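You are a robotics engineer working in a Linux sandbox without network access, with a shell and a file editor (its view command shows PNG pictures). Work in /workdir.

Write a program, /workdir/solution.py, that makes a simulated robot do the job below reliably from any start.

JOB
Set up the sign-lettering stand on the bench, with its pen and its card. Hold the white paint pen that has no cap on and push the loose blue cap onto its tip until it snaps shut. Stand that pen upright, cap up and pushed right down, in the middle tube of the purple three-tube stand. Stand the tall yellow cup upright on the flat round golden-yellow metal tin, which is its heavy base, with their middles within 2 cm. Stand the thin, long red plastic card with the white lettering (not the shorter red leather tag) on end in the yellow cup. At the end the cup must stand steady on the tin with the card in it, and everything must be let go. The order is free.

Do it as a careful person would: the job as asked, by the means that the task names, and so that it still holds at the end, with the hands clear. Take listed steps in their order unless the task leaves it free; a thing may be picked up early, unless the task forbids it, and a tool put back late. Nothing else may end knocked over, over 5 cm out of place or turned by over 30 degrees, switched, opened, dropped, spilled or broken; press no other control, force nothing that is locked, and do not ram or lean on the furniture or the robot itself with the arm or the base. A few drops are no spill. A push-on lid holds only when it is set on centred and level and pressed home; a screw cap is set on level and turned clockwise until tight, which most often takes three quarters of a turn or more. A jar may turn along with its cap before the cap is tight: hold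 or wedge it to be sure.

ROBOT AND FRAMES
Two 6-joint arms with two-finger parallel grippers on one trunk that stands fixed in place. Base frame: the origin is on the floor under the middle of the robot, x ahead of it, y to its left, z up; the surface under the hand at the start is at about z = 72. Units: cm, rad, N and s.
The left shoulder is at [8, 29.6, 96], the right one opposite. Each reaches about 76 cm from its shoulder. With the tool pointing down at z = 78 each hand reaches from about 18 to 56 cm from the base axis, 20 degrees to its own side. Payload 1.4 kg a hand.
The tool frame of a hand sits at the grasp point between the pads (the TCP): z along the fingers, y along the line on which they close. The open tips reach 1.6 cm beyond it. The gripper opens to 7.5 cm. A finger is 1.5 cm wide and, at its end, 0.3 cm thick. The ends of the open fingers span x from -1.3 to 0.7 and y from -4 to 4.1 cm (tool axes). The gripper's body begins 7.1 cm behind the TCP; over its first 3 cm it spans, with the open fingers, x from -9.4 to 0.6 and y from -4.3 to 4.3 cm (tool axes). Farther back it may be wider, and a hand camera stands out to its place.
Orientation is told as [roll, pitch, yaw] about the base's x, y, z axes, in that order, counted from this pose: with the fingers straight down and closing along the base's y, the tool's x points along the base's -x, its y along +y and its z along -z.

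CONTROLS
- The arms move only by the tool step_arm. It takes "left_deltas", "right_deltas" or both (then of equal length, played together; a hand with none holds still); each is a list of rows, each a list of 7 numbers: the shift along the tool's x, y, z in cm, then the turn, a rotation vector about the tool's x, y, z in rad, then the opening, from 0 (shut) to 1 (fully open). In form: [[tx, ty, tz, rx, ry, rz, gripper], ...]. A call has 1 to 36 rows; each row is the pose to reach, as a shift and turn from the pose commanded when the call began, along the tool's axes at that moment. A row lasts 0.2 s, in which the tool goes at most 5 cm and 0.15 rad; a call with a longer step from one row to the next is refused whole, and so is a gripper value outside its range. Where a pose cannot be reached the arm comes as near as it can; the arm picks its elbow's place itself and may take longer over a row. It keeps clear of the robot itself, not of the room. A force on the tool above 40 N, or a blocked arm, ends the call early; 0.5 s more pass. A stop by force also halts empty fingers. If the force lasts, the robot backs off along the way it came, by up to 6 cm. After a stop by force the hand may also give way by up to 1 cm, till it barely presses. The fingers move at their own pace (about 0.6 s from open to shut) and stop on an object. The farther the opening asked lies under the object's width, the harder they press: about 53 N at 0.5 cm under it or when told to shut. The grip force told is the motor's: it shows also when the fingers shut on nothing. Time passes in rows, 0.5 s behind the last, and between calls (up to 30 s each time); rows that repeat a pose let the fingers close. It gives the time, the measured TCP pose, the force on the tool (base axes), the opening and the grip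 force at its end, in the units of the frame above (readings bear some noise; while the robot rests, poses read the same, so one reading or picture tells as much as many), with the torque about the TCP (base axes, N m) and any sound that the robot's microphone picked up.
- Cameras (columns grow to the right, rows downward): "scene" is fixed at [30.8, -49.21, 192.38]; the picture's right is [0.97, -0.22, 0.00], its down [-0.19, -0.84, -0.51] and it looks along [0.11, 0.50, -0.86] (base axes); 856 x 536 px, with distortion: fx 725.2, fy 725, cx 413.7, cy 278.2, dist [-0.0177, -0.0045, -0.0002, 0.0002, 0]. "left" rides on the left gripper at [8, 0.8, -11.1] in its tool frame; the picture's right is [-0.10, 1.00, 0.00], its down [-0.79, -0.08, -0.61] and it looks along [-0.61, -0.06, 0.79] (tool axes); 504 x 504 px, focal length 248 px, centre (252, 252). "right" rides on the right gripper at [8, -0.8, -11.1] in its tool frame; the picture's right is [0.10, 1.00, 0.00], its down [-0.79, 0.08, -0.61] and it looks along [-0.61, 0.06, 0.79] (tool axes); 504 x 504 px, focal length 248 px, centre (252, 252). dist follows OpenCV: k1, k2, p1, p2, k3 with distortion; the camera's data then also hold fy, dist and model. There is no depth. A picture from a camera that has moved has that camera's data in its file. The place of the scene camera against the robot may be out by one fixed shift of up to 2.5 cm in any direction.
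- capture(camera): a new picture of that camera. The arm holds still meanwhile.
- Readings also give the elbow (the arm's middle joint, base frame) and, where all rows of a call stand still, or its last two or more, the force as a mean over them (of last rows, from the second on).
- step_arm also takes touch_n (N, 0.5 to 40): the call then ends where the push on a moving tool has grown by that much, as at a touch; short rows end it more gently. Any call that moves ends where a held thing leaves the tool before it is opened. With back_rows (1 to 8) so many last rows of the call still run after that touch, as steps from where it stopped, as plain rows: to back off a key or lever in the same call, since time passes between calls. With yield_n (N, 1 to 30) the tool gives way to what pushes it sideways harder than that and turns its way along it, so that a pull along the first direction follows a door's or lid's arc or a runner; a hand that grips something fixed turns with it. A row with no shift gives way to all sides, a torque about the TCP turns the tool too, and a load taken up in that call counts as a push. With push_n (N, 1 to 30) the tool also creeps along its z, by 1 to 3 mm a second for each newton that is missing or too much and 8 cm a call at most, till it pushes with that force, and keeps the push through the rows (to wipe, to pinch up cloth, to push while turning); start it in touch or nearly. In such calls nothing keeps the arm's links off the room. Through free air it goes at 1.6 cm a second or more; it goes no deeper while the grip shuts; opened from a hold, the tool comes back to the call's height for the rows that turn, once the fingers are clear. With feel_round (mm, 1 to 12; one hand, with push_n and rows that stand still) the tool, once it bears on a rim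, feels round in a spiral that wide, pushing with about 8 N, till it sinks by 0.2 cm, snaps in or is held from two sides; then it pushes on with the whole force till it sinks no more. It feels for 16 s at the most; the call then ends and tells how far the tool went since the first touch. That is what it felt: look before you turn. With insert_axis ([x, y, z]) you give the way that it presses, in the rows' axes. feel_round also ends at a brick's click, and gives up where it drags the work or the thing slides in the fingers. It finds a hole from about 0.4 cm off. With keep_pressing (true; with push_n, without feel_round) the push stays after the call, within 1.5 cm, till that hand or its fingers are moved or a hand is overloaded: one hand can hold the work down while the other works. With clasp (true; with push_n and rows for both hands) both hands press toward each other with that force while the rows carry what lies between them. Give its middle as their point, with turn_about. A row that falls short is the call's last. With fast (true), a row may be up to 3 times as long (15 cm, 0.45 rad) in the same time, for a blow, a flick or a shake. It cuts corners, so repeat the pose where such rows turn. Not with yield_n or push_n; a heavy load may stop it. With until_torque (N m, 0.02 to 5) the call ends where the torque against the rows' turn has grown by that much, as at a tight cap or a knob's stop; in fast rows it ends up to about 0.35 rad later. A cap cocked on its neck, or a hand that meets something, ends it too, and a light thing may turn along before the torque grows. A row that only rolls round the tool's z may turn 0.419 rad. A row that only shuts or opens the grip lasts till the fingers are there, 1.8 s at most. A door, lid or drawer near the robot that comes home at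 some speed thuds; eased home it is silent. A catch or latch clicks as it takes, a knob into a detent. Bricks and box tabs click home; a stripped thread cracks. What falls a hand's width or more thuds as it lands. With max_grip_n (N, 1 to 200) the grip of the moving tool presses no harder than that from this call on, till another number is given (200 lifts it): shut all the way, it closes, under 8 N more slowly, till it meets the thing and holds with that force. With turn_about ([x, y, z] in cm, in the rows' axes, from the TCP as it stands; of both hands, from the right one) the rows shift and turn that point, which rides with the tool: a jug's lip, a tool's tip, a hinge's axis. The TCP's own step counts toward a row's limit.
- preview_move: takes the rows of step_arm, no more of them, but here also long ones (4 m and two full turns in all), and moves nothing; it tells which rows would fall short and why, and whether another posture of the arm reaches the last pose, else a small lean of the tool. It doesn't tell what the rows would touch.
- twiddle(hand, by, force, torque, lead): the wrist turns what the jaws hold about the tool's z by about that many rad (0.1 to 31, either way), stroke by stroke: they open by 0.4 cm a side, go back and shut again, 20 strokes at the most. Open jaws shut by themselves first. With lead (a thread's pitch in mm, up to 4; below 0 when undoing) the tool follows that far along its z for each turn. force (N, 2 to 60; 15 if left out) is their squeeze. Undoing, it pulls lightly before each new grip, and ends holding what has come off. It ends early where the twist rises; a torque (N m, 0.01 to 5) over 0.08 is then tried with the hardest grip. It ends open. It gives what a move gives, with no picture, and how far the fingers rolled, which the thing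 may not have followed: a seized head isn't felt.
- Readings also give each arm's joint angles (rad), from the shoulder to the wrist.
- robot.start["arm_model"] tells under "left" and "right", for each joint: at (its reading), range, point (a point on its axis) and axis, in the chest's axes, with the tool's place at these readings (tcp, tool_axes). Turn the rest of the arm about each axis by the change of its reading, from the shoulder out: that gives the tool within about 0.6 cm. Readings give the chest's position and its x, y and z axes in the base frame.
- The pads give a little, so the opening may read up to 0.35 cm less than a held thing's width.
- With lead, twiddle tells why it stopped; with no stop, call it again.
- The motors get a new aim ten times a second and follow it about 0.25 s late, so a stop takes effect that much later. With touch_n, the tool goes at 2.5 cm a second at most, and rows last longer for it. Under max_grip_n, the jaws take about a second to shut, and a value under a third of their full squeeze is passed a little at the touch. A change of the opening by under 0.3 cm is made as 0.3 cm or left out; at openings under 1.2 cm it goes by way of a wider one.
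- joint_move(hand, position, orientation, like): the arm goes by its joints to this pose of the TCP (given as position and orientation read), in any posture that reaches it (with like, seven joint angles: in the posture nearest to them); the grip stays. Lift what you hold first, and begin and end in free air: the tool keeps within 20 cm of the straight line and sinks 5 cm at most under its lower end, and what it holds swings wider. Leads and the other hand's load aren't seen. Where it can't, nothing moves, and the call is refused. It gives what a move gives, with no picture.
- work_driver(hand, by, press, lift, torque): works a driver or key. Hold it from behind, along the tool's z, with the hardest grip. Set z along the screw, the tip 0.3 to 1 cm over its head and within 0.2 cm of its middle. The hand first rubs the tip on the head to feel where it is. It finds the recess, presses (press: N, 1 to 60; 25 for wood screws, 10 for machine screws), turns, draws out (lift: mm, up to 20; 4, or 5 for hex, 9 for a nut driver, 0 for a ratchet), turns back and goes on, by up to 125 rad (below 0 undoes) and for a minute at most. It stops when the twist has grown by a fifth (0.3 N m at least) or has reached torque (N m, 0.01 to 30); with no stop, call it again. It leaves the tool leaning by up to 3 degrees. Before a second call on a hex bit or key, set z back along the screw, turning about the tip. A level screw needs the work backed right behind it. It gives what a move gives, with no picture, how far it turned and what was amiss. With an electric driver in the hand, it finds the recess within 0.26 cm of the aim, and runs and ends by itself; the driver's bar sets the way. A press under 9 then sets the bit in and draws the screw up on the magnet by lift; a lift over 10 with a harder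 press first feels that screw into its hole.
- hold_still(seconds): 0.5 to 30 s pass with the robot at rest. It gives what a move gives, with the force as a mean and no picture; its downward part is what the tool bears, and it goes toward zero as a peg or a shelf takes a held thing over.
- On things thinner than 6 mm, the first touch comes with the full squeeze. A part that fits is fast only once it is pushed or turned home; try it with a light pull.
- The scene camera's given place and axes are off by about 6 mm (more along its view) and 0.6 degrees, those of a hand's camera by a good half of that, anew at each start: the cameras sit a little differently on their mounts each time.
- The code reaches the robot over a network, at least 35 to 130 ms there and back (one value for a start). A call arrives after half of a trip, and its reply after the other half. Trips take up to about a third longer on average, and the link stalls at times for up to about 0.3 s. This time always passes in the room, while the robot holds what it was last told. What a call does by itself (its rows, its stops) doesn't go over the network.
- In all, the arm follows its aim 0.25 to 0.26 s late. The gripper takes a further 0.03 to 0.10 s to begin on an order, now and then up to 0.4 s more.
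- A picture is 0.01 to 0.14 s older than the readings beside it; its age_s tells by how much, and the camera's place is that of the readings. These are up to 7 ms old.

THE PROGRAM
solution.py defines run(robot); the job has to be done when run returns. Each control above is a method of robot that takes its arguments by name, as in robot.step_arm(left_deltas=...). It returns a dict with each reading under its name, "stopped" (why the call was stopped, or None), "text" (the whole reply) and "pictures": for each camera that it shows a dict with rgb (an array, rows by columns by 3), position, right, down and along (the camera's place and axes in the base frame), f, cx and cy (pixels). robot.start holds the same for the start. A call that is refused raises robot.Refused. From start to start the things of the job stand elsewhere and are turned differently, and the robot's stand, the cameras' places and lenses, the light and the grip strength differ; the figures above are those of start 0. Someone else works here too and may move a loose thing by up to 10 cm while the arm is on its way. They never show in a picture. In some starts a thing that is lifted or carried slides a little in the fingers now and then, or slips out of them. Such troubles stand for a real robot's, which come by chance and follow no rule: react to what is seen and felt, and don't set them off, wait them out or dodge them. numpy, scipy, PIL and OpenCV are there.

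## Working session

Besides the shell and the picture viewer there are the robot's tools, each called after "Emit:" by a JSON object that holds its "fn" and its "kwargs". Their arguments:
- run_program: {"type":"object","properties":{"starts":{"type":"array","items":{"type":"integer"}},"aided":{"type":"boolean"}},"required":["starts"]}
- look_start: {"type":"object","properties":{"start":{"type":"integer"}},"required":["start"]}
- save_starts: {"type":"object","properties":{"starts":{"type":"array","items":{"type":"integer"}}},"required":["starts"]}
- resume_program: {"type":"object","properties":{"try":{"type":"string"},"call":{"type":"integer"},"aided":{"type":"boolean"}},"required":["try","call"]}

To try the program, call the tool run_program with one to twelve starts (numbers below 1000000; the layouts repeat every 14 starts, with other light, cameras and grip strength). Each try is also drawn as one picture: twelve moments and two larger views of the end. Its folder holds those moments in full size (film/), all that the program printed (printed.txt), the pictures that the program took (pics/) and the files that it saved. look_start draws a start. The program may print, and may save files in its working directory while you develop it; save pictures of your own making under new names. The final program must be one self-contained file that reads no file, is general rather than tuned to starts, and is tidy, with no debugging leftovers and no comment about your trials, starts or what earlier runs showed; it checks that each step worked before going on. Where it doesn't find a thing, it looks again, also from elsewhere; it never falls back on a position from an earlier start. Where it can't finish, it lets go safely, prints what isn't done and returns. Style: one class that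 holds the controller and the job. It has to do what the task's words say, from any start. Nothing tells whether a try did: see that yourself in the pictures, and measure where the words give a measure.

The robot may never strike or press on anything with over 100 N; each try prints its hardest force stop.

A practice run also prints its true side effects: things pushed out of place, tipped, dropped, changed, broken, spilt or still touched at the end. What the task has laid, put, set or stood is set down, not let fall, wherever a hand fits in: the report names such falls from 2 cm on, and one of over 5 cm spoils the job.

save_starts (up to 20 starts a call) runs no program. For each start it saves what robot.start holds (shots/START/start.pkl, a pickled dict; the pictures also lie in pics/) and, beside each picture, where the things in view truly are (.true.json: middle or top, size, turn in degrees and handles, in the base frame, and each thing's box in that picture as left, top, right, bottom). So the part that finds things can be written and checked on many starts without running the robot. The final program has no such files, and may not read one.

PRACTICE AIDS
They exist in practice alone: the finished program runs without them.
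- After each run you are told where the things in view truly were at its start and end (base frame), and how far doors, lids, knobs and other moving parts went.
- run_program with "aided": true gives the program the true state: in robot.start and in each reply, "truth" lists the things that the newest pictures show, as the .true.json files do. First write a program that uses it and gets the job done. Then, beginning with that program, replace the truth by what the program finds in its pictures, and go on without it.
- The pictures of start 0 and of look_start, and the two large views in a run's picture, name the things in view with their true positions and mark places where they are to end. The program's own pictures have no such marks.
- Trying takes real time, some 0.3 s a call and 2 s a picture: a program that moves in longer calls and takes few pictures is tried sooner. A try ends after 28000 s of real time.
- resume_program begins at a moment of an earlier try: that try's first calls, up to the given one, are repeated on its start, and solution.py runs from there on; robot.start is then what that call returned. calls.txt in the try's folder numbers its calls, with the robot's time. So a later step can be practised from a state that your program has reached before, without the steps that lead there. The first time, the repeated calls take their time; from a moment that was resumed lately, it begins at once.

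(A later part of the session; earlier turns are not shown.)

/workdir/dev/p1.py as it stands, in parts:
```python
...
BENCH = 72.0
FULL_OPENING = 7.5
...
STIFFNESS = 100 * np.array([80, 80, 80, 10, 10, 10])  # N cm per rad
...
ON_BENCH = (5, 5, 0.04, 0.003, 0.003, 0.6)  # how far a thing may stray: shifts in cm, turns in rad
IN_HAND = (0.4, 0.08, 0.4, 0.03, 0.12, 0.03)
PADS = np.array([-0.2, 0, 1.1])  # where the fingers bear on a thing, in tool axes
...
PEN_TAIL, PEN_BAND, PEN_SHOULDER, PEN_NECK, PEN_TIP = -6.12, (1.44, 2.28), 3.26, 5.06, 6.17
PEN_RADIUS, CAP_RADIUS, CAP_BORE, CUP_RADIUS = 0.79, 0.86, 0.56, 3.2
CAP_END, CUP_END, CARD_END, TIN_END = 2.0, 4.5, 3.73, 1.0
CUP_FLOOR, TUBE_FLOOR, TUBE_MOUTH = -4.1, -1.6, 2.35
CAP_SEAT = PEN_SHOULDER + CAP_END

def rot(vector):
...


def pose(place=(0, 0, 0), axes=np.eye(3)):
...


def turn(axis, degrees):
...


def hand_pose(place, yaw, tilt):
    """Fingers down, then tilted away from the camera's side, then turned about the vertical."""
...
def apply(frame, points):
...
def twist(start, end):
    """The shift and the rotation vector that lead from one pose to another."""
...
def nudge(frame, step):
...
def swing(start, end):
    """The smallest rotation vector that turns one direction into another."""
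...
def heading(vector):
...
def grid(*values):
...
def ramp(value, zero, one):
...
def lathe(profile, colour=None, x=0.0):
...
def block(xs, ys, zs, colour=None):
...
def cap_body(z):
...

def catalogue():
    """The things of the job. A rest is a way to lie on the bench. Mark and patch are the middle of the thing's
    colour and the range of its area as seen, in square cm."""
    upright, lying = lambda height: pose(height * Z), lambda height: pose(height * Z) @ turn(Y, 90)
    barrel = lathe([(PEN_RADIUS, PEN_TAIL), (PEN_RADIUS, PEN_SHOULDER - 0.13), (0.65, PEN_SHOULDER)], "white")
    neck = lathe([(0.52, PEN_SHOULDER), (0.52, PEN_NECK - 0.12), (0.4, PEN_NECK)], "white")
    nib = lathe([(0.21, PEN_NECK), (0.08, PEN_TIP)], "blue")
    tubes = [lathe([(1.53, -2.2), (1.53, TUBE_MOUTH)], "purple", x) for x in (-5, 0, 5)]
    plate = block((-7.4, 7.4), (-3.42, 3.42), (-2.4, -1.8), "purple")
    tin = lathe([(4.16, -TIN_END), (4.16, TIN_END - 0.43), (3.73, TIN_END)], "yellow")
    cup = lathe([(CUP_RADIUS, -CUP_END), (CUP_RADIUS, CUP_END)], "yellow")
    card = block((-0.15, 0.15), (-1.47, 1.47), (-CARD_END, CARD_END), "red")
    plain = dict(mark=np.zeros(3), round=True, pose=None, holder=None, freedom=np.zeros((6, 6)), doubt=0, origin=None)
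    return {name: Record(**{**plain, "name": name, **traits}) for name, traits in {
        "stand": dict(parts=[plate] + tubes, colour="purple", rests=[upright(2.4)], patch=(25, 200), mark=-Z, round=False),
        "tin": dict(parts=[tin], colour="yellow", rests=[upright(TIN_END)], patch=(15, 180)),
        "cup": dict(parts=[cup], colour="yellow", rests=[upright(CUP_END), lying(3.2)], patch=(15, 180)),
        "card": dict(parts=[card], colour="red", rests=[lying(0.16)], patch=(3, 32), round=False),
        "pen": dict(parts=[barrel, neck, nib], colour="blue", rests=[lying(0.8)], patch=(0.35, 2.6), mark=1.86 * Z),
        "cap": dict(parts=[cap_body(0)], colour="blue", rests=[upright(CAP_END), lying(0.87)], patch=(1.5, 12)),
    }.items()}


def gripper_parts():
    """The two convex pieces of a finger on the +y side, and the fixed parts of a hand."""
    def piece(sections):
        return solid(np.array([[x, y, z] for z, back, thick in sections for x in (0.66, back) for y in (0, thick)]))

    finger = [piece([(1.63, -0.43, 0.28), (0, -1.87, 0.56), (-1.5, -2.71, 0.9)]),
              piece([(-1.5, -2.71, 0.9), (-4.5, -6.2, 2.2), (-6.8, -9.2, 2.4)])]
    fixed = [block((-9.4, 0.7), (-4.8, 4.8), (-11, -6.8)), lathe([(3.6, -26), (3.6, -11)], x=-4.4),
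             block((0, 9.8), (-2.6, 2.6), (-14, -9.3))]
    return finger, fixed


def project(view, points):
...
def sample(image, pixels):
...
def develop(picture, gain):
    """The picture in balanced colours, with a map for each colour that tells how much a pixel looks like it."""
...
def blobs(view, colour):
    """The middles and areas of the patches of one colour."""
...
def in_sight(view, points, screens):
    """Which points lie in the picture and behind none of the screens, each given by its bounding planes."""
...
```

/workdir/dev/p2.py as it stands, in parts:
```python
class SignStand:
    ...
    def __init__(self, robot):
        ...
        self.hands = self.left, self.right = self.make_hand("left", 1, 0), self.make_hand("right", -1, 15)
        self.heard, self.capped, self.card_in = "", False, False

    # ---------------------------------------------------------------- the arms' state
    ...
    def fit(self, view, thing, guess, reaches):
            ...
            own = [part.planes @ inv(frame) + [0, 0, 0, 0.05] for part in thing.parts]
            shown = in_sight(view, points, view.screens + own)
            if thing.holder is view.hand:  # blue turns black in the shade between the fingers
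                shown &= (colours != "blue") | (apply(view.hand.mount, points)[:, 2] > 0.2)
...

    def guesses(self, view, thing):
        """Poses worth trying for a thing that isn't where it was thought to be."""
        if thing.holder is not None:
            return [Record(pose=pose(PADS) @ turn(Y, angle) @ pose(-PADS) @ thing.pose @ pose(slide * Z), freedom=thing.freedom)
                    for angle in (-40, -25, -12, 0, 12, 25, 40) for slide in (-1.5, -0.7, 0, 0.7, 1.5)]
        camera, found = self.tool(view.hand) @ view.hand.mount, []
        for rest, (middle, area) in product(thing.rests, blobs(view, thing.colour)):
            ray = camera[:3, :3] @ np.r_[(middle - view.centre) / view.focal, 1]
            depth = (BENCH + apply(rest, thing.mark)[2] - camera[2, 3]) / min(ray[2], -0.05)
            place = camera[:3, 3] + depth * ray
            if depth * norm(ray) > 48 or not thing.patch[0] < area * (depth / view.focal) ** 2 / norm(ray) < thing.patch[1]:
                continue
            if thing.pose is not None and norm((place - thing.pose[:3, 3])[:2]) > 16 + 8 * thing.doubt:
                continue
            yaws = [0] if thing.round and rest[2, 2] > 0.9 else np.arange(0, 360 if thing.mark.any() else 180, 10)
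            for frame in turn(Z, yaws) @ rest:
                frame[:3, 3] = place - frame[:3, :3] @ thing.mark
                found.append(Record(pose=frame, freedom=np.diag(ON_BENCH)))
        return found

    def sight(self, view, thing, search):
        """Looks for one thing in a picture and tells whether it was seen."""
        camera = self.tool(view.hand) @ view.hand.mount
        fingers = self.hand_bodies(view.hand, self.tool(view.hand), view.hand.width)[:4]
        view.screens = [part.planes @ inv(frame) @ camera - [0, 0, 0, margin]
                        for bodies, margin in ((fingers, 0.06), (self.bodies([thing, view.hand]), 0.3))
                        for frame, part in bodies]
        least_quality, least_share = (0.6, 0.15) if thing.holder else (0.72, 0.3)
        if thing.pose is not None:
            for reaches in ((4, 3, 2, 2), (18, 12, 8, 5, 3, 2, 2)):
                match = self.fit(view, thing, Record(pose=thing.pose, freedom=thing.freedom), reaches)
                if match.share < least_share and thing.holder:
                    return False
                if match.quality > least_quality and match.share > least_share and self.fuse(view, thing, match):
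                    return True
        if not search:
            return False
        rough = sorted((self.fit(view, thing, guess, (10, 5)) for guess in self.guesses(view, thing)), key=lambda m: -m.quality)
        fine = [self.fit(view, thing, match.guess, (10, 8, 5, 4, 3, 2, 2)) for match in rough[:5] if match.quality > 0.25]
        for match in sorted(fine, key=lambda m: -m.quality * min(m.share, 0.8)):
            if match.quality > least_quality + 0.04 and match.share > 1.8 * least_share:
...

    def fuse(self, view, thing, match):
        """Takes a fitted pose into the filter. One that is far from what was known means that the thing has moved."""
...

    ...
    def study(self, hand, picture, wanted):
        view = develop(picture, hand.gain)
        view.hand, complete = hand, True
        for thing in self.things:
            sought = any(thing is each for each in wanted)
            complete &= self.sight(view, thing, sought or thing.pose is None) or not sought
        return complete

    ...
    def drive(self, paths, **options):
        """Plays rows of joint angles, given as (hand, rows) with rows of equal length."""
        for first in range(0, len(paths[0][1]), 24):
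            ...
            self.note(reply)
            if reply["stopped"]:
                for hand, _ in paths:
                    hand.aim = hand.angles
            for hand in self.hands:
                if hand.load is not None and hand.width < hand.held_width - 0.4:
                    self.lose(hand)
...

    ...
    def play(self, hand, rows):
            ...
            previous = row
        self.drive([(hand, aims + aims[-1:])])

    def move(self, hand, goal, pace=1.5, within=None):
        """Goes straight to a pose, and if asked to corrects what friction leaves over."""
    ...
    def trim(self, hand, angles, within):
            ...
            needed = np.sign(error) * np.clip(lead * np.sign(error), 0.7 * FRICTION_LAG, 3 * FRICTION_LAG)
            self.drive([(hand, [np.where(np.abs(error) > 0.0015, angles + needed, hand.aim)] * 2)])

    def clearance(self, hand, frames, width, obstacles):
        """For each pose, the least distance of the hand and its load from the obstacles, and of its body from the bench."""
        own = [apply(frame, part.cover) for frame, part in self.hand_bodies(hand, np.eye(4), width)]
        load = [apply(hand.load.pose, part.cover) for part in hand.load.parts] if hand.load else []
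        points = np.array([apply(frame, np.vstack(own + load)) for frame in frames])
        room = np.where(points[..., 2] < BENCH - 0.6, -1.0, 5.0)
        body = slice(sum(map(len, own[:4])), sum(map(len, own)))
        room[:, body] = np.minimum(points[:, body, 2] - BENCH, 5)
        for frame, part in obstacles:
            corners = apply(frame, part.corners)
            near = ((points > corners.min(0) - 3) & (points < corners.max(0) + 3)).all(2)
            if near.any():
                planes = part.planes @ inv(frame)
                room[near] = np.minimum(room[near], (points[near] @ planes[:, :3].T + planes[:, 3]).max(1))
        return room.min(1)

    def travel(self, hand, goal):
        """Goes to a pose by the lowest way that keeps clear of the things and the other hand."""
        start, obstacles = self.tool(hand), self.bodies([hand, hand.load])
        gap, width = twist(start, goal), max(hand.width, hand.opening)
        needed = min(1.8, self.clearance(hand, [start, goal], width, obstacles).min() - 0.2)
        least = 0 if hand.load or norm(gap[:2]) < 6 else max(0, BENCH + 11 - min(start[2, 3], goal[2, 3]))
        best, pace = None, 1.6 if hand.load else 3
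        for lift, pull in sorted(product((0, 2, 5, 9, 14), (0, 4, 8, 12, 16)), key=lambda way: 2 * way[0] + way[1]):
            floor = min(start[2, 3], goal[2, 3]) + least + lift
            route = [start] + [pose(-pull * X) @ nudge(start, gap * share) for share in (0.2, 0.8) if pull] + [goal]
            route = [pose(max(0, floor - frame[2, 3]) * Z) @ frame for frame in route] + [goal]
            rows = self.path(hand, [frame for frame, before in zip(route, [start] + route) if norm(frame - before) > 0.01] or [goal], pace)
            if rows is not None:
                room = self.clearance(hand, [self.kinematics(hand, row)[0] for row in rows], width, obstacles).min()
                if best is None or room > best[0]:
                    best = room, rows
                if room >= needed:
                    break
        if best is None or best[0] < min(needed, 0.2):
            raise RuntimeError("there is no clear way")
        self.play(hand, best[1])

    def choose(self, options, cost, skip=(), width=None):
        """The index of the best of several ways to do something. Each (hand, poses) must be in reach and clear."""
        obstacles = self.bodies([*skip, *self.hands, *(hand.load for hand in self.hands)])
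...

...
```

View /workdir/runs/012_start1/film.png

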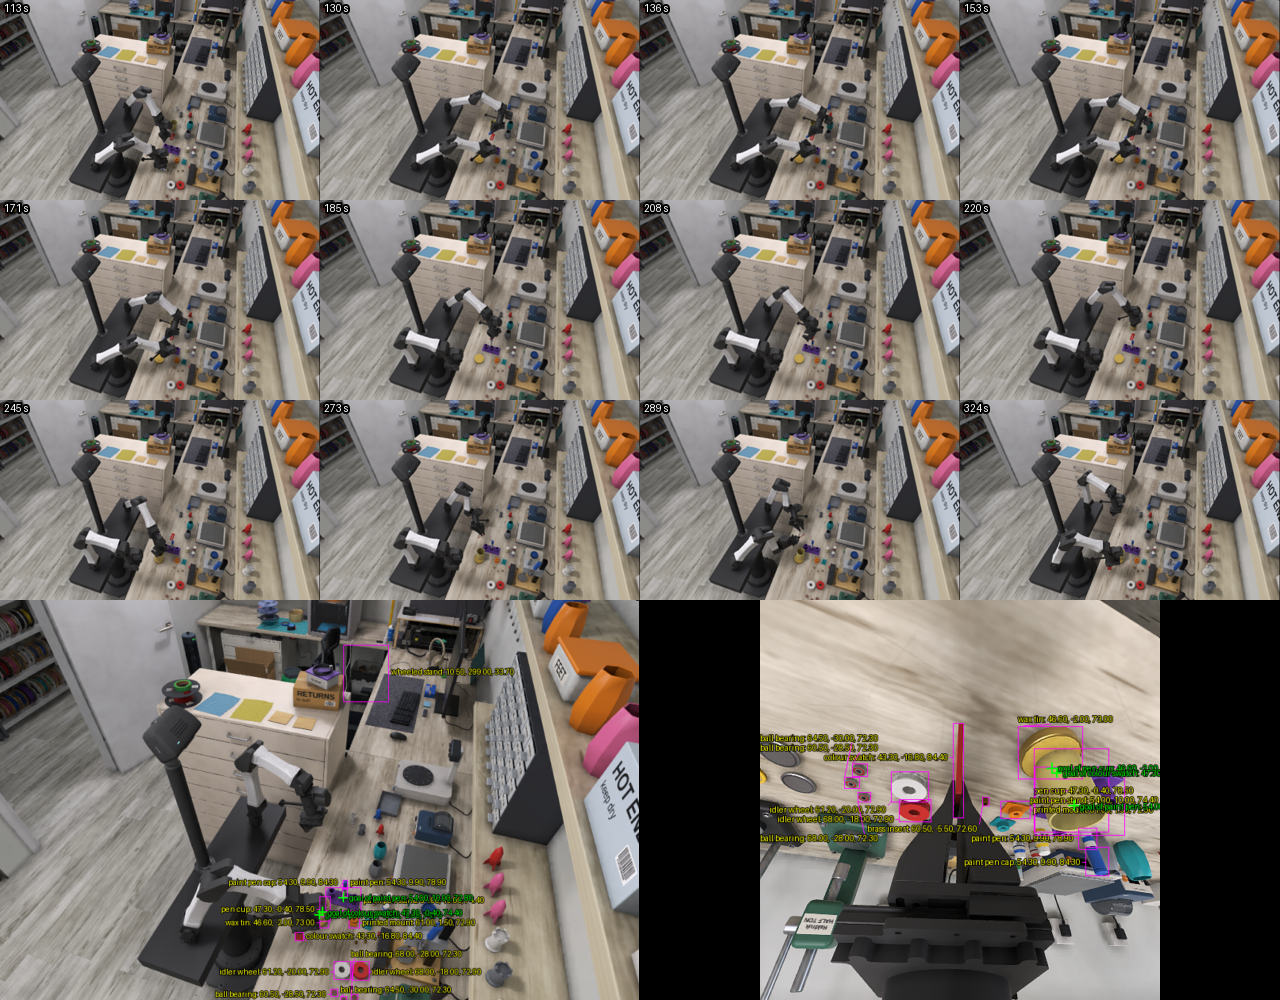

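```bash
cd /workdir; mkdir -p bak; cp dev/p1.py dev/p2.py dev/p3.py bak/; python3 - <<'EOF'
import re
p=open('dev/p1.py').read()
a=p.index('def catalogue():'); b=p.index('def gripper_parts')
p=p[:a]+'''def catalogue():
    """The things of the job. A rest is a way to lie on the bench. Mark and patch are the middle of the thing's
    colour and the range of its area as seen, in square cm. A thing is held at its handle and stood with its foot
    on its support's seat; it has to pass the support's rim within the tolerance."""
    upright, lying = lambda height: pose(height * Z), lambda height: pose(height * Z) @ turn(Y, 90)
    barrel = lathe([(PEN_RADIUS, PEN_TAIL), (PEN_RADIUS, PEN_SHOULDER - 0.13), (0.65, PEN_SHOULDER)], "white")
    neck = lathe([(0.52, PEN_SHOULDER), (0.52, PEN_NECK - 0.12), (0.4, PEN_NECK)], "white")
    nib = lathe([(0.21, PEN_NECK), (0.08, PEN_TIP)], "blue")
    tubes = [lathe([(1.53, -2.2), (1.53, 2.35)], "purple", x) for x in (-5, 0, 5)]
    plate = block((-7.4, 7.4), (-3.42, 3.42), (-2.4, -1.8), "purple")
    tin = lathe([(4.16, -1), (4.16, 0.57), (3.73, 1)], "yellow")
    cup = lathe([(3.2, -4.5), (3.2, 4.5)], "yellow")
    card = block((-0.15, 0.15), (-1.47, 1.47), (-3.73, 3.73), "red")
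    plain = dict(mark=np.zeros(3), round=True, support=None, pose=None, holder=None, freedom=np.zeros((6, 6)), doubt=0)
    things = {name: Record(**{**plain, "name": name, **traits}) for name, traits in {
        "stand": dict(parts=[plate] + tubes, colour="purple", rests=[upright(2.4)], patch=(25, 200), mark=-Z, round=False,
                      rim=2.35, seat=-1.6, tolerance=0.15),
        "tin": dict(parts=[tin], colour="yellow", rests=[upright(1)], patch=(15, 180), rim=1, seat=1, tolerance=0.4),
        "cup": dict(parts=[cup], colour="yellow", rests=[upright(4.5), lying(3.2)], patch=(15, 180),
                    width=6.4, handle=2.8, foot=-4.5, rim=4.5, seat=-4.1, tolerance=0.4),
        "card": dict(parts=[card], colour="red", rests=[lying(0.16)], patch=(3, 32), round=False,
                     width=2.95, handle=3.43, foot=-3.73),
        "pen": dict(parts=[barrel, neck, nib], colour="blue", rests=[lying(0.8)], patch=(0.35, 2.6), mark=1.86 * Z,
                    width=2 * PEN_RADIUS, handle=CAP_SEAT + 1.3, foot=PEN_TAIL),
        "cap": dict(parts=[cap_body(0)], colour="blue", rests=[upright(CAP_END), lying(0.87)], patch=(1.5, 12),
                    width=2 * CAP_RADIUS, handle=1.3),
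    }.items()}
    for name, support in (("pen", "stand"), ("cup", "tin"), ("card", "cup")):
        things[name].support = things[support]
    return things


'''+p[b:]
p=p.replace('''PEN_RADIUS, CAP_RADIUS, CAP_BORE, CUP_RADIUS = 0.79, 0.86, 0.56, 3.2
CAP_END, CUP_END, CARD_END, TIN_END = 2.0, 4.5, 3.73, 1.0
CUP_FLOOR, TUBE_FLOOR, TUBE_MOUTH = -4.1, -1.6, 2.35
''','''PEN_RADIUS, CAP_RADIUS, CAP_BORE, CAP_END = 0.79, 0.86, 0.56, 2.0
''')
open('dev/p1.py','w').write(p)

p=open('dev/p2.py').read()
p=p.replace('''        self.heard, self.capped, self.card_in = "", False, False
''','''        self.heard, self.view, self.capped, self.card_in = "", None, False, False
''')
p=p.replace('''            shown = in_sight(view, points, view.screens + own)
''','''            shown = in_sight(view, points, view.screens + own) & in_sight(view, 3 * points, view.camouflage)
''')
a=p.index('    def guesses('); b=p.index('    def fuse(')
p=p[:a]+'''    def guesses(self, view, thing):
        """Poses worth trying for a thing that isn't where it was thought to be."""
        if thing.holder is not None:
            return [Record(pose=pose(PADS) @ turn(Y, angle) @ pose(-PADS) @ thing.pose @ pose(slide * Z), freedom=thing.freedom)
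                    for angle in (-40, -25, -12, 0, 12, 25, 40) for slide in (-1.5, -0.7, 0, 0.7, 1.5)]
        camera, found = self.tool(view.hand) @ view.hand.mount, []
        if thing.round and thing.support is not None and thing.support.pose is not None:
            seated = thing.support.pose @ pose((thing.support.seat - thing.foot) * Z)
            shifts = grid((-1.5, 0, 1.5), (-1.5, 0, 1.5), [0]).T if thing is self.cup else [np.zeros(3)]
            found += [Record(pose=pose(shift) @ seated, freedom=np.diag(self.leeway(thing))) for shift in shifts]
        for rest, (middle, area) in product(thing.rests, blobs(view, thing.colour)):
            ray = camera[:3, :3] @ np.r_[(middle - view.centre) / view.focal, 1]
            depth = (BENCH + apply(rest, thing.mark)[2] - camera[2, 3]) / min(ray[2], -0.05)
            place = camera[:3, 3] + depth * ray
            if depth * norm(ray) > 48 or not thing.patch[0] < area * (depth / view.focal) ** 2 / norm(ray) < thing.patch[1]:
                continue
            if thing.pose is not None and norm((place - thing.pose[:3, 3])[:2]) > 16 + 8 * thing.doubt:
                continue
            yaws = [0] if thing.round and rest[2, 2] > 0.9 else np.arange(0, 360 if thing.mark.any() else 180, 10)
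            for frame in turn(Z, yaws) @ rest:
                frame[:3, 3] = place - frame[:3, :3] @ thing.mark
                found.append(Record(pose=frame, freedom=np.diag(ON_BENCH)))
        return found

    @staticmethod
    def leeway(thing):
        """How far a thing that has been stood on or in its support may stray."""
        return (0.5, 0.5, 0.3, 0.15, 0.15, 0.3) if thing.support.rim > thing.support.seat else (1.5, 1.5, 0.1, 0.01, 0.01, 0)

    def sight(self, view, thing, sought):
        """Looks for one thing in a picture and tells whether it was seen. Doubt grows if its place is plainly empty."""
        camera = self.tool(view.hand) @ view.hand.mount
        fingers, others = self.hand_bodies(view.hand, self.tool(view.hand), view.hand.width)[:4], self.bodies([thing, view.hand])

        def screens(bodies, margin):
            return [part.planes @ inv(frame) @ camera - [0, 0, 0, margin] for frame, part in bodies]

        view.screens = screens(fingers, 0.06) + screens(others, 0.3)
        view.camouflage = screens([body for body in others if body[1].colour == thing.colour == "yellow"], 0.3)
        least_quality, least_share = (0.6, 0.15) if thing.holder else (0.72, 0.3)
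        missing = False
        if thing.pose is not None:
            for reaches in ((4, 3, 2, 2), (18, 12, 8, 5, 3, 2, 2)):
                match = self.fit(view, thing, Record(pose=thing.pose, freedom=thing.freedom), reaches)
                if match.share < least_share and thing.holder:
                    return False
                if match.quality > least_quality and match.share > least_share and self.fuse(view, thing, match):
                    return True
                missing |= len(reaches) == 4 and match.share > 0.5 and match.quality < 0.35
        if not (sought or missing or thing.pose is None):
            return False
        rough = sorted((self.fit(view, thing, guess, (10, 5)) for guess in self.guesses(view, thing)), key=lambda m: -m.quality)
        fine = [self.fit(view, thing, match.guess, (10, 8, 5, 4, 3, 2, 2)) for match in rough[:5] if match.quality > 0.25]
        for match in sorted(fine, key=lambda m: -m.quality * min(m.share, 0.8)):
            if match.quality > least_quality + 0.04 and match.share > 1.8 * least_share:
                before = thing.pose, thing.freedom
                thing.pose, thing.freedom = match.guess.pose, match.guess.freedom
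                self.loosen(thing)
                if self.fuse(view, thing, match):
                    return True
                thing.pose, thing.freedom = before
        thing.doubt = max(thing.doubt, int(missing))
        return False

'''+p[b:]
p=p.replace('''        view = develop(picture, hand.gain)
        view.hand, complete = hand, True
        for thing in self.things:
            sought = any(thing is each for each in wanted)
            complete &= self.sight(view, thing, sought or thing.pose is None) or not sought
''','''        self.view = develop(picture, hand.gain)
        self.view.hand, complete = hand, True
        for thing in self.things:
            sought = any(thing is each for each in wanted)
            complete &= self.sight(self.view, thing, sought) or not sought
''')
p=p.replace('''        """Plays rows of joint angles, given as (hand, rows) with rows of equal length."""''','''        """Plays rows of joint angles, given as (hand, rows) with rows of equal length. Returns why it stopped, if it did."""''')
p=p.replace('''hand.width < hand.held_width - 0.4:''','''hand.width < max(hand.held_width - 0.4, hand.held_width / 2):''')
p=p.replace('''            if reply["stopped"]:
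                raise RuntimeError(f"the arm was stopped: {reply['stopped']}")
''','''            if reply["stopped"]:
                return reply["stopped"]
        return None
''')
p=p.replace('''        self.drive([(hand, aims + aims[-1:])])

''','''        stopped = self.drive([(hand, aims + aims[-1:])])
        if stopped:
            raise RuntimeError(f"the {hand.name} arm was stopped: {stopped}")

''')
p=p.replace('''            self.drive([(hand, [np.where(np.abs(error) > 0.0015, angles + needed, hand.aim)] * 2)])
''','''            if self.drive([(hand, [np.where(np.abs(error) > 0.0015, angles + needed, hand.aim)] * 2)]):
                return
''')
a=p.index('    def clearance('); b=p.index('    def choose(')
p=p[:a]+'''    def clearance(self, hand, frames, width, obstacles):
        """For each pose, the least distance of the hand and its load from the obstacles, and of the hand's body
        from the bench. The back of the bench, beyond the stand, is taken to be full of other things."""
        own = [apply(frame, part.cover) for frame, part in self.hand_bodies(hand, np.eye(4), width)]
        load = [apply(hand.load.pose, part.cover) for part in hand.load.parts] if hand.load else []
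        points = np.array([apply(frame, np.vstack(own + load)) for frame in frames])
        room = np.where(points[..., 2] < BENCH - 0.6, -1.0, 5.0)
        body = slice(sum(map(len, own[:4])), sum(map(len, own)))
        clutter = 0 if self.stand.pose is None else 8 * ramp(points[:, body, 0] - self.stand.pose[0, 3], 5, 10)
        room[:, body] = np.minimum(points[:, body, 2] - BENCH - clutter, 5)
        for frame, part in obstacles:
            corners = apply(frame, part.corners)
            near = ((points > corners.min(0) - 3) & (points < corners.max(0) + 3)).all(2)
            if near.any():
                planes = part.planes @ inv(frame)
                room[near] = np.minimum(room[near], (points[near] @ planes[:, :3].T + planes[:, 3]).max(1))
        return room.min(1)

    def travel(self, hand, goal):
        """Goes to a pose by the lowest way that keeps clear of the things and the other hand."""
        start, obstacles = self.tool(hand), self.bodies([hand, hand.load])
        gap, width = twist(start, goal), max(hand.width, hand.opening)
        ends, end_room = np.array([start[:3, 3], goal[:3, 3]]), self.clearance(hand, [start, goal], width, obstacles)
        least = 0 if hand.load or norm(gap[:2]) < 6 else max(0, BENCH + 11 - ends[:, 2].min())
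        best, pace = (np.inf, None), 1.6 if hand.load else 3
        for lift, pull in sorted(product((0, 2, 5, 9, 14), (0, 4, 8, 12, 16)), key=lambda way: 2 * way[0] + way[1]):
            route = [start] + [pose(-pull * X) @ nudge(start, gap * share) for share in (0.2, 0.8) if pull] + [goal]
            route = [pose(max(0, ends[:, 2].min() + least + lift - frame[2, 3]) * Z) @ frame for frame in route] + [goal]
            route = [frame for frame, before in zip(route, [start] + route) if norm(frame - before) > 0.01]
            rows = self.path(hand, route or [goal], pace)
            if rows is None:
                continue
            frames = self.kinematics(hand, rows)[0]
            room, away = self.clearance(hand, frames, width, obstacles), norm(frames[:, None, :2, 3] - ends[:, :2], axis=2)
            shortfall = (np.maximum(np.minimum((end_room - 0.3 + 0.35 * away).min(1), 1.8) - room, 0) ** 2).sum()
            if shortfall < best[0] and (room > np.minimum((end_room - 0.5 + away).min(1), 0.2)).all():
                best = shortfall, rows
            if best[0] < 0.05:
                break
        if best[1] is None:
            raise RuntimeError(f"the {hand.name} hand has no clear way")
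        self.play(hand, best[1])

'''+p[b:]
open('dev/p2.py','w').write(p)
EOF
cat > dev/p3.py <<'EOF'

    # ---------------------------------------------------------------- finding things

    def make_way(self, hand, place):
        """Takes the other hand aside if it is near the place where this one is to work."""
        other = self.other(hand)
        tool = self.tool(other)
        if other.side * (tool[1, 3] - place[1]) > 22:
            return
        if other.load is None:
            self.park(other, place[1] + 26 * other.side)
            return
        x, z, yaw = grid((36, 41, 46), (6, 10, 15), range(-90, 91, 30))
        aside = pose(np.c_[x, np.full(len(x), place[1] + 24 * other.side), BENCH + z]) @ turn(Z, yaw) @ pose(axes=tool[:3, :3])
        best = self.choose([(other, aside)], z / 5 + np.abs(yaw) / 30 + np.abs(x - tool[0, 3]) / 10)
        if best is None:
            raise RuntimeError(f"the {other.name} hand can't make way")
        self.travel(other, aside[best])

    def park(self, hand, y=0.0):
        self.travel(hand, hand_pose([33, hand.side * max(26, hand.side * y), BENCH + 24], 0, 15))

    def inspect(self, hand, place, distance, slant=20):
        """Brings a hand's camera over a place, if it can."""
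        yaw, tilt = grid(range(-120, 121, 15), (0, 10, 20, 30, 45))
        frames = hand_pose(place, yaw, tilt) @ pose([-1.5, 0, -distance])
        best = self.choose([(hand, frames)], np.abs(tilt - slant) / 8)
        if best is not None:
            self.make_way(hand, frames[best, :3, 3])
            self.travel(hand, frames[best])
        return best is not None

    def nearest_first(self, place):
        return sorted(self.hands, key=lambda hand: 30 * (hand.load is not None) - hand.side * place[1])

    def find(self, thing):
        """Looks for a thing where it was last known, and then all over the bench."""
        places = list(grid((46, 56, 36), (-16, 16, 0, -32, 32), [BENCH]).T)
        if thing.pose is not None:
            last = thing.pose[:3, 3].copy()
            places = [last] + sorted(places, key=lambda place: norm(place - last))
        for place in places:
            hand = next((hand for hand in self.nearest_first(place) if self.inspect(hand, place, 16)), None)
            if hand is not None and self.look(hand, thing):
                return
            thing.doubt += 1
        raise RuntimeError(f"the {thing.name} is not to be found")

    def locate(self, thing):
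        if thing.pose is None or thing.doubt:
            self.find(thing)

    def survey(self):
        for hand in self.hands:
            self.study(hand, self.robot.start["pictures"][hand.name], ())
        for hand, y in ((self.left, 26), (self.right, -24), (self.right, -6), (self.left, 12)):
            if self.inspect(hand, [49, y, BENCH], 17):
                self.look(hand)
        for thing in self.things:
            self.locate(thing)

    # ---------------------------------------------------------------- handling things

    def upright(self, thing):
        return self.where(thing)[2, 2] > 0.9

    @staticmethod
    def end_grips(thing, yaw, tilt):
        """Poses of the tool, in the thing's axes, that hold it by its upper end."""
        return hand_pose(thing.handle * Z, yaw, tilt) @ pose(0.3 * X)

    def grips(self, hand, thing):
        """Poses of the tool for picking a thing up, and what speaks against each."""
        if self.upright(thing):
            yaw, tilt = grid(range(-120, 121, 10), range(10, 46, 4))
            return pose(thing.pose[:3, 3]) @ self.end_grips(thing, yaw, tilt), ((tilt - 29) / 8) ** 2
        way, tilt = grid((1, -1), range(-10, 46, 5))
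        along = {"card": -2.0 * way, "cup": 2.5, "cap": 1.3,
                 "pen": CAP_SEAT + 0.7 if self.capped and hand is self.left else -0.6}[thing.name] + 0 * way
        places = apply(thing.pose, np.outer(along, Z))
        places[:, 2] = BENCH + 0.55 * np.abs(np.sin(np.radians(tilt))) + 2 * (thing is self.cup)
        cost = np.where(way * along < 0, ((tilt - 22) / 14) ** 2, 6 + (tilt / 8) ** 2)
        return hand_pose(places, heading(thing.pose[:3, 2]) + 90 - 90 * way, tilt) @ pose([-0.11, 0, -1.63]), cost

    def plan_grip(self, hand, thing):
        """The best grip as a pose in the thing's axes; None if there is none."""
        frames, cost = self.grips(hand, thing)
        if self.upright(thing) and thing.support is not None:  # the same grip has to do at the support
            start, end = (each.pose[:3, 3] - hand.arm.point[0] for each in (thing, thing.support))
            there = pose(apply(thing.support.pose, (thing.support.rim + 2 - thing.foot) * Z))
            carried = there @ turn(Z, heading(end) - heading(start)) @ pose(-thing.pose[:3, 3]) @ frames
            cost = cost + 20 * ramp(self.solve(hand, carried)[1], 0.12, 0)
        best = self.choose([(hand, frames), (hand, frames @ pose(-7 * Z))], cost, [thing], min(thing.width + 2, FULL_OPENING))
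        return None if best is None else inv(thing.pose) @ frames[best]

    def close_in(self, hand, thing, grasp, distances):
        """Goes toward a grip in steps, looking before each and after the last. False if the thing has gone elsewhere."""
        goal = self.where(thing) @ grasp
        for distance in (*distances, None):
            if not self.look(hand, thing):
                return False
            change, goal = twist(goal, self.where(thing) @ grasp), self.where(thing) @ grasp
            if norm(change[:3]) > (0.7 if distance is None else 2.5) or norm(change[3:]) > 0.2:
                return False
            if distance is not None:
                self.move(hand, goal @ pose(-distance * Z), within=0.15)
        return True

    def take(self, hand, thing):
        """Picks a thing up. False if this hand can't get at it."""
        self.lay_down(hand)
        for _ in range(4):
            self.locate(thing)
            grasp = self.plan_grip(hand, thing)
            if grasp is None:
                return False
            self.make_way(hand, thing.pose[:3, 3])
            self.grip(hand, thing.width + 2)
            self.travel(hand, thing.pose @ grasp @ pose(-7 * Z))
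            if self.close_in(hand, thing, grasp, (4, 0.7)):
                self.move(hand, pose(-0.2 * Z * (not self.upright(thing))) @ thing.pose @ grasp, pace=0.4)
                if self.grasp(hand, thing, thing.width):
                    self.move(hand, pose(1.5 * Z) @ self.tool(hand), pace=0.8)
                    self.look(hand, thing)
                    return True
            self.back_off(hand, 4)
            thing.doubt = 0 if self.look(hand, thing) else 1
        raise RuntimeError(f"the {thing.name} couldn't be picked up")

    def fetch(self, hand, thing):
        """Gets a thing into this hand. If it is out of reach, the other hand brings it nearer."""
        other = self.other(hand)
        if thing.holder is None and not self.take(hand, thing):
            self.take(other, thing)
        if thing.holder is other:
            self.lay_down(other)
            self.take(hand, thing)
        if thing.holder is not hand:
            raise RuntimeError(f"the {thing.name} can't be gripped")

    def grasp(self, hand, thing, width):
        """Shuts the fingers on a thing, which centres it between them. They open again if the width is wrong."""
        opening = hand.opening
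        self.grip(hand, 0, 25 if thing is self.card and width > 1 else 200)
        if not max(width - 0.4, 0.06) < hand.width < width + 0.25:
            self.grip(hand, opening)
            return False
        frame = inv(self.tool(hand)) @ self.where(thing)
        if thing.round:
            straighten = swing(frame[:3, 2], frame[:3, 2] * [1, 0, 1])
        else:
            frame = frame @ turn(X, 180 * (apply(inv(frame), PADS)[2] < 0))  # the end that is held counts as the top
            across = frame[:3, np.abs(frame[1, :2]).argmax()]
            straighten = swing(across, Y * np.sign(across[1]))
        self.settle_at(thing, nudge(frame, np.r_[0, -frame[1, 3], 0, straighten]), hand, IN_HAND)
        hand.load, hand.held_width = thing, hand.width
        return True

    def lose(self, hand):
        thing, hand.load = hand.load, None
        if thing.holder is hand:
            self.settle_at(thing, pose([*self.where(thing)[:2, 3], BENCH]) @ thing.rests[-1], None, ON_BENCH)
            thing.doubt = 1
        raise RuntimeError(f"the {thing.name} has slipped out of the {hand.name} hand")

    def back_off(self, hand, distance):
        """Draws the fingers back along themselves, as far as the arm allows."""
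        frames = self.tool(hand) @ pose(np.outer(np.linspace(0, -distance, 8), Z))
        self.move(hand, frames[np.cumprod(self.solve(hand, frames)[1] > -0.01)[1:].sum()], pace=0.8)

    def release(self, hand):
        """Opens the fingers a little and draws them off the load."""
        hand.load = None
        self.grip(hand, hand.width + (1.0 if hand.width < 1 else 1.6))
        self.back_off(hand, 6.5)

    def lay_down(self, hand):
        """Sets the load, if there is one, on a free spot in front of the stand, where both hands reach."""
        thing = hand.load
        if thing is None:
            return
        rest = thing.rests[0] if self.upright(thing) else thing.rests[-1]
        rolls = [0] if rest[2, 2] > 0.9 else range(0, 360, 30 if thing.round else 90)
        x, y, yaw, slant, roll = grid((-12, -8, -4), range(-15, 16, 3), range(0, 360, 15), (0, -15, 15, -30, 30), rolls)
        frames = pose(np.c_[self.stand.pose[0, 3] + x, y, BENCH + 0 * x]) @ turn(Z, yaw) @ turn(Y, slant) @ rest @ turn(Z, roll)
        frames[:, 2, 3] = BENCH - (frames[:, 2, :3] @ np.vstack([part.cover for part in thing.parts]).T).min(1)
        cost = np.abs(slant) + ((y + 3 * hand.side) / 6) ** 2 + (frames[:, 0, 3] - 44) ** 2 / 30 - 2 * frames[:, :2, 2].sum(1)
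        tools = frames @ inv(thing.pose)
        best = self.choose([(hand, tools), (hand, tools @ pose(-6 * Z))], cost)
        if best is None:
            raise RuntimeError(f"there is no place for the {thing.name}")
        self.make_way(hand, frames[best, :3, 3])
        self.travel(hand, pose(1.5 * Z) @ tools[best])
        self.look(hand, thing)
        self.move(hand, pose(-0.2 * Z) @ frames[best] @ inv(thing.pose), pace=0.4)
        self.relax(hand)
        self.settle_at(thing, pose([*self.where(thing)[:2, 3], BENCH]) @ turn(Z, yaw[best]) @ rest, None, ON_BENCH)
        self.release(hand)
        thing.doubt = 0 if self.look(hand, thing) else 1

    @staticmethod
    def above(thing, height, yaw):
        """The tool's pose that has its load upright, with the foot this high over the middle of the support."""
        return pose(thing.support.pose[:3, 3] + (height - thing.foot) * Z) @ turn(Z, yaw) @ inv(thing.pose)

    def offset(self, thing):
        """Where a thing's foot is, from the middle of its support."""
        return apply(self.where(thing), thing.foot * Z) - thing.support.pose[:3, 3]

    def plan_put(self, thing):
        """The best turn of a held thing for standing it on its support; None if there is none."""
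        self.locate(thing.support)
        yaws = np.arange(0, 360, 8)
        ways = [(thing.holder, self.above(thing, height, yaws)) for height in (thing.support.seat + 1, thing.support.rim + 2)]
        best = self.choose(ways, np.zeros(len(yaws)), [thing.support])
        return None if best is None else yaws[best]

    def put(self, thing, sink):
        """Stands a held thing on its support, aiming so much lower than the seat."""
        hand, support = thing.holder, thing.support
        yaw, place = self.plan_put(thing), support.pose[:3, 3]
        if yaw is None:
            self.lay_down(hand)
            raise RuntimeError(f"the {thing.name} can't be brought to the {support.name} in this grip")
        self.make_way(hand, place)
        self.travel(hand, self.above(thing, support.rim + 2, yaw))
        if not self.look(hand, support, thing) and not self.look(self.other(hand), support):
            support.doubt = 1
        for _ in range(5):
            if support.doubt or norm(support.pose[:3, 3] - place) > 2:
                raise RuntimeError(f"the {support.name} isn't where it was")
            if self.offset(thing)[2] < support.rim + 1.2 and norm(self.offset(thing)[:2]) < support.tolerance:
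                break
            self.move(hand, self.above(thing, support.rim + 0.6, yaw), pace=0.8, within=0.6 * support.tolerance)
            self.look(hand, support, thing)
        if support.rim > support.seat:
            self.move(hand, self.above(thing, support.rim - 1.5, yaw), pace=0.3)
            if self.offset(thing)[2] > support.rim - 0.8:
                raise RuntimeError(f"the {thing.name} has caught on the rim of the {support.name}")
        self.move(hand, self.above(thing, support.seat - sink, yaw), pace=0.5)
        self.relax(hand)
        self.settle_at(thing, self.above(thing, support.seat, yaw) @ thing.pose, None, self.leeway(thing))
        self.release(hand)

    def meet(self, giver, end, takes, stiff=False):
        """Holds the giver's load out with this end (+1 or -1) toward the other hand, and brings that one near.
        Of the other hand's poses in the load's axes, the one that was chosen is returned."""
        thing, taker = giver.load, self.other(giver)
        in_the_way = self.hand_bodies(giver, self.tool(giver), giver.width)
        room = np.min([self.clearance(taker, pose(100 * Z) @ self.where(thing) @ pose(back * end * Z) @ takes, taker.width,
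                                      [(pose(100 * Z) @ frame, part) for frame, part in in_the_way]) for back in (0, 3, 7)], 0)
        unfit = 3 * np.abs((thing.pose @ takes)[:, 1, 1]) * stiff + 10 * ramp(room, 1.5, 0)
        x, y, z, yaw, rise, roll = grid((42, 47), (-10, 0, 10), (13, 18, 24), range(0, 360, 15), (-20, 0, 20, 40), range(0, 360, 15))
        offers = pose(np.c_[x, y, BENCH + z]) @ turn(Z, yaw) @ turn(Y, end * (90 - rise)) @ turn(Z, roll) @ pose(-4 * end * Z)
        offer, index = grid(np.flatnonzero(self.solve(giver, offers @ inv(thing.pose))[1] > 0.05), np.argsort(unfit)[:10]).astype(int)
        offers = offers[offer]
        gives, joins, waits = offers @ inv(thing.pose), offers @ takes[index], offers @ pose(7 * end * Z) @ takes[index]
        cost = z[offer] / 5 + unfit[index]
        if stiff:
            cost += 10 * np.max([strain(hand.arm, self.solve(hand, frames)[0], offers[:, :3, 3], offers[:, :3, 2]) ** 2 @ STIFFNESS
                                 for hand, frames in ((giver, gives), (taker, joins))], 0)
        best = self.choose([(giver, gives), (taker, joins), (taker, waits)], cost)
        if best is None:
            raise RuntimeError("the hands can't meet")
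        self.make_way(giver, gives[best, :3, 3])
        self.travel(giver, gives[best])
        self.look(giver, thing)
        self.travel(taker, self.where(thing) @ pose(7 * end * Z) @ takes[index[best]])
        return takes[index[best]]

    def pass_card(self):
        """The other hand takes the card by the faces of its free end."""
        giver, taker = self.card.holder, self.other(self.card.holder)
        self.lay_down(taker)
        self.grip(taker, 2.3)
        grasp = self.meet(giver, -1, turn(X, 180) @ self.end_grips(self.card, np.array([90, 270]), 26))
        if self.close_in(taker, self.card, grasp, (3.5, 2)):
            self.move(taker, self.where(self.card) @ grasp, pace=0.5, within=0.15)
            if self.grasp(taker, self.card, 0.3):
                self.release(giver)
                self.look(taker, self.card)
                return
        self.back_off(taker, 6)
        raise RuntimeError("the card couldn't be handed over")

    # ---------------------------------------------------------------- capping

    def cap_offset(self):
        """The middle of the cap's mouth in the pen's axes."""
        return apply(inv(self.where(self.pen)) @ self.where(self.cap), -CAP_END * Z)

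    def mated(self):
        """Whether the hands hold the cap on the pen or just before its tip."""
        return self.left.load is self.cap and self.right.load is self.pen and norm(self.cap_offset() - PEN_NECK * Z) < 3

    def cap_pose(self, mouth, lean=np.zeros(3)):
        """The left tool's pose that has the cap's mouth at this place in the pen's axes, leaning by this rotation."""
        pen = self.where(self.pen)
        axes = pen[:3, :3].T @ self.where(self.cap)[:3, :3]
        return pen @ pose(mouth, rot(lean) @ rot(swing(axes[:, 2], Z)) @ axes) @ pose(CAP_END * Z) @ inv(self.cap.pose)

    def bear(self, stages):
        """Has the cap press on the pen. A stage is the joint angles of both arms and a force in the pen's axes."""
        pen, rows = self.where(self.pen), [[hand.aim] for hand in self.hands]
        for *postures, force in stages:
            for hand, angles, aims in zip(self.hands, postures, rows):
                aim = angles + strain(hand.arm, angles, apply(pen, PEN_NECK * Z), hand.side * pen[:3, :3] @ force)
                aims += list(np.linspace(aims[-1], aim, 7)[1:])
        self.drive([(hand, aims[1:] + aims[-1:]) for hand, aims in zip(self.hands, rows)])

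    def hook_on(self, direction):
        """Hooks the cap's rim over the pen's neck at a slant, draws it to the middle and straightens it."""
        side = rot(np.radians(direction) * Z) @ X
        lean = np.radians(13) * np.cross(side, Z)
        for height, tolerance in ((PEN_TIP + 2, 0.6), (PEN_TIP + 0.4, 0.2), (PEN_NECK + 0.45, 0.13)):
            mouth = height * Z - 0.18 * side
            for _ in range(4):
                self.move(self.left, self.cap_pose(mouth, lean), pace=0.6, within=0.8 * tolerance)
                self.look(self.left, self.pen, self.cap)
                if height > PEN_TIP:
                    self.look(self.right, self.pen, self.cap)
                if norm((self.cap_offset() - mouth) * [1, 1, 0.4]) < tolerance:
                    break
        self.bear([(self.solve(self.left, self.cap_pose((PEN_NECK - depth) * Z - 0.18 * slant * side, slant * lean))[0][0],
                    self.right.angles, draw * side - 2.7 * Z)
                   for depth, slant, draw in ((0.05, 1, 0), (0.15, 1, 2.5), (0.55, 0, 2), (1.05, 0, 0))])
        self.look(self.left, self.pen, self.cap)
        return self.cap_offset()[2] < PEN_NECK - 1

    def press_home(self):
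        """Pushes harder step by step until the cap snaps, and tries it with a light pull."""
        for force in (6, 9, 11, 13, 16, 20):
            if "snap" not in self.heard:
                self.bear([(self.left.angles, self.right.angles, -force * Z)])
        self.bear([(self.left.angles, self.right.angles, 3 * Z)])
        self.relax(*self.hands)
        self.look(self.left, self.pen, self.cap)
        return "snap" in self.heard and self.cap_offset()[2] < PEN_SHOULDER + 0.8

    def part_hands(self):
        self.relax(*self.hands)
        self.move(self.left, self.cap_pose((PEN_TIP + 3) * Z), pace=0.5)
        self.heard = ""

    # ---------------------------------------------------------------- the job

    def cap_pen(self):
        if self.mated():
            self.part_hands()
        for _ in range(2):
            self.fetch(self.left, self.cap)
            self.fetch(self.right, self.pen)
        self.meet(self.right, 1, pose(CAP_SEAT * Z) @ turn(Z, np.arange(0, 360, 10)) @ inv(self.cap.pose), stiff=True)
        self.look(self.left, self.pen, self.cap)
        self.look(self.right, self.pen, self.cap)
        self.heard, offer = "", self.tool(self.right)
        for direction in (0, 180, 90, 270, 45, 225):
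            if self.hook_on(direction) and self.press_home():
                break
            self.part_hands()
            self.move(self.right, offer)
        else:
            raise RuntimeError("the cap won't go on")
        self.capped, self.left.load, self.pen.parts = True, self.pen, [self.pen.parts[0], cap_body(CAP_SEAT)]
        self.pen.mark, self.pen.patch = 4.6 * Z, (2, 14)
        self.settle_at(self.pen, self.cap.pose @ pose(-CAP_SEAT * Z), self.left, IN_HAND)
        self.things = [thing for thing in self.things if thing is not self.cap]
        self.release(self.right)
        self.look(self.right, self.pen)
        self.look(self.left, self.pen)

    def stand_pen(self):
        self.fetch(self.left, self.pen)
        self.put(self.pen, sink=1.2)
        self.confirm(self.left, self.pen)

    def stand_cup(self):
        if self.cup.holder is None and not any(self.take(hand, self.cup) for hand in self.hands):
            raise RuntimeError("the cup can't be gripped")
        hand = self.cup.holder
        self.put(self.cup, sink=0.3)
        self.confirm(hand, self.cup)

    def stand_card(self):
        if self.card.holder is None and not any(self.take(hand, self.card) for hand in self.hands):
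            raise RuntimeError("the card can't be gripped")
        for _ in range(2):
            if self.card.holder.held_width > 1 or self.plan_put(self.card) is None:
                self.pass_card()
        self.put(self.card, sink=0)
        self.card_in = self.red_in_cup()
        self.card.doubt = int(not self.card_in)

    def confirm(self, hand, thing):
        """Sees where a thing has come to stand, from elsewhere if need be."""
        if not self.look(hand, thing, thing.support):
            self.find(thing)

    def red_in_cup(self):
        """Looks down into the cup for the card."""
        x, y = grid(np.arange(-2.8, 2.9, 0.1), np.arange(-2.8, 2.9, 0.1))
        mouth = np.c_[x, y, np.full(len(x), self.cup.rim)][np.hypot(x, y) < 2.8]
        for hand in self.nearest_first(self.cup.pose[:3, 3]):
            if self.inspect(hand, apply(self.cup.pose, self.cup.rim * Z), 9, slant=0) and self.look(hand, self.cup):
                pixels = project(self.view, apply(self.relate(hand, self.cup)[0], mouth))
                if sample(self.view.like["red"], pixels[None]).mean() > 0.01:
                    return True
        return False

    def in_place(self, thing):
        if thing.pose is None or thing.support.pose is None or thing.holder or not self.upright(thing):
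            return False
        gap = self.offset(thing) - thing.support.seat * Z
        return not thing.doubt and norm(gap[:2]) < 1.2 and gap[2] < 0.6

    def undone(self):
        """The steps that are left, each with what is wrong while it is."""
        steps = [(self.capped, self.cap_pen, "the cap is not on the pen"),
                 (self.in_place(self.pen), self.stand_pen, "the pen does not stand in the middle tube"),
                 (self.in_place(self.cup), self.stand_cup, "the cup does not stand on the tin"),
                 (self.card_in, self.stand_card, "the card is not in the cup")]
        return [(step, fault) for done, step, fault in steps if not done]

    def recover(self):
        """After a mishap: stops pressing, and takes each hand away from what it is close to."""
        self.relax(*self.hands)
        for hand in () if self.mated() else self.hands:
            if self.clearance(hand, [self.tool(hand)], hand.width, self.bodies([hand, hand.load]))[0] < 1:
                if hand.load is None:
                    self.back_off(hand, 4)
                else:
                    self.move(hand, pose(3 * Z) @ self.tool(hand), pace=0.8)

    def attempt(self, step, *arguments):
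        try:
            step(*arguments)
            return True
        except (RuntimeError, self.robot.Refused) as trouble:
            print(f"{step.__name__}: {trouble}")
            return False

    def run(self):
        self.attempt(self.survey)
        for _ in range(14):
            steps = self.undone()
            if not steps:
                break
            if not self.attempt(steps[0][0]):
                self.attempt(self.recover)
        for hand in self.hands:
            self.attempt(self.lay_down, hand)
            self.attempt(self.park, hand)
        faults = [fault for _, fault in self.undone()]
        print("Not done: " + "; ".join(faults) if faults else "The sign-lettering stand is set up.")


def run(robot):
    SignStand(robot).run()
EOF
python3 - <<'EOF'
import pickle,glob,json,numpy as np
C={}
job={"paint pen","paint pen cap","paint pen stand","paint pen stand middle well","pen cup","wax tin","colour swatch","pen tub"}
for f in glob.glob('/workdir/runs/00[5-9]_start1/st/*.pkl')+glob.glob('/workdir/runs/01*_start1/st/*.pkl'):
    import sys; sys.path.insert(0,'/workdir/dev')
    T=pickle.load(open(f,'rb'))['truth']
    for t in T.values():
        if t['name'] not in job and 'centre' in t: C[(t['name'],tuple(np.round(np.array(t['centre'])-[54,10,72],0)))]=t
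for k,t in sorted(C.items(),key=lambda kv:kv[0][1][1]):
    if k[1][0]<22 and abs(k[1][1])<80: print(k[0],np.round(np.array(t['centre'])-[54,10,72],1),t['size'],t['yaw'],t.get('tilt'))
pickle.dump([(t['name'],np.array(t['centre'])-[54,10,0],t['size'],t['yaw'],t.get('tilt'),t['foot_top_z']) for k,t in C.items() if k[1][0]<25 and abs(k[1][1])<80],open('/workdir/dev/clutter.pkl','wb'))
EOF
```

```text
leather key tag [  9.  -68.    0.2] [6.0, 3.4, 0.5] -88.0 0
badge front [  7.2 -58.5   0.3] [5.8, 5.8, 0.6] -88.0 0
badge front [ 14.  -57.    0.3] [5.8, 5.8, 0.6] -95.0 0
badge back [  7.2 -50.    0.3] [5.4, 5.4, 0.7] -88.0 0
badge back [ 14.  -49.    0.3] [5.4, 5.4, 0.7] -95.0 0
ball bearing [ 10.5 -40.    0.3] [2.2, 2.2, 0.7] -88.0 0
ball bearing [  6.5 -38.5   0.3] [2.2, 2.2, 0.7] -92.0 0
ball bearing [ 14.  -38.    0.3] [2.2, 2.2, 0.7] -95.0 0
idler wheel [  7.2 -30.    0.9] [5.6, 5.6, 1.8] -88.0 0
idler wheel [ 14.  -28.    0.9] [5.6, 5.6, 1.8] -95.0 0
brass insert [ 10.  -17.5   0.6] [1.2, 1.2, 1.2] -88.0 0
brass insert [ 13.5 -16.    0.6] [1.2, 1.2, 1.2] -95.0 0
brass insert [  6.5 -15.5   0.6] [1.2, 1.2, 1.2] -92.0 0Traceback (most recent call last):
  File "<stdin>", line 10, in <module>
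KeyError: 'size'
```

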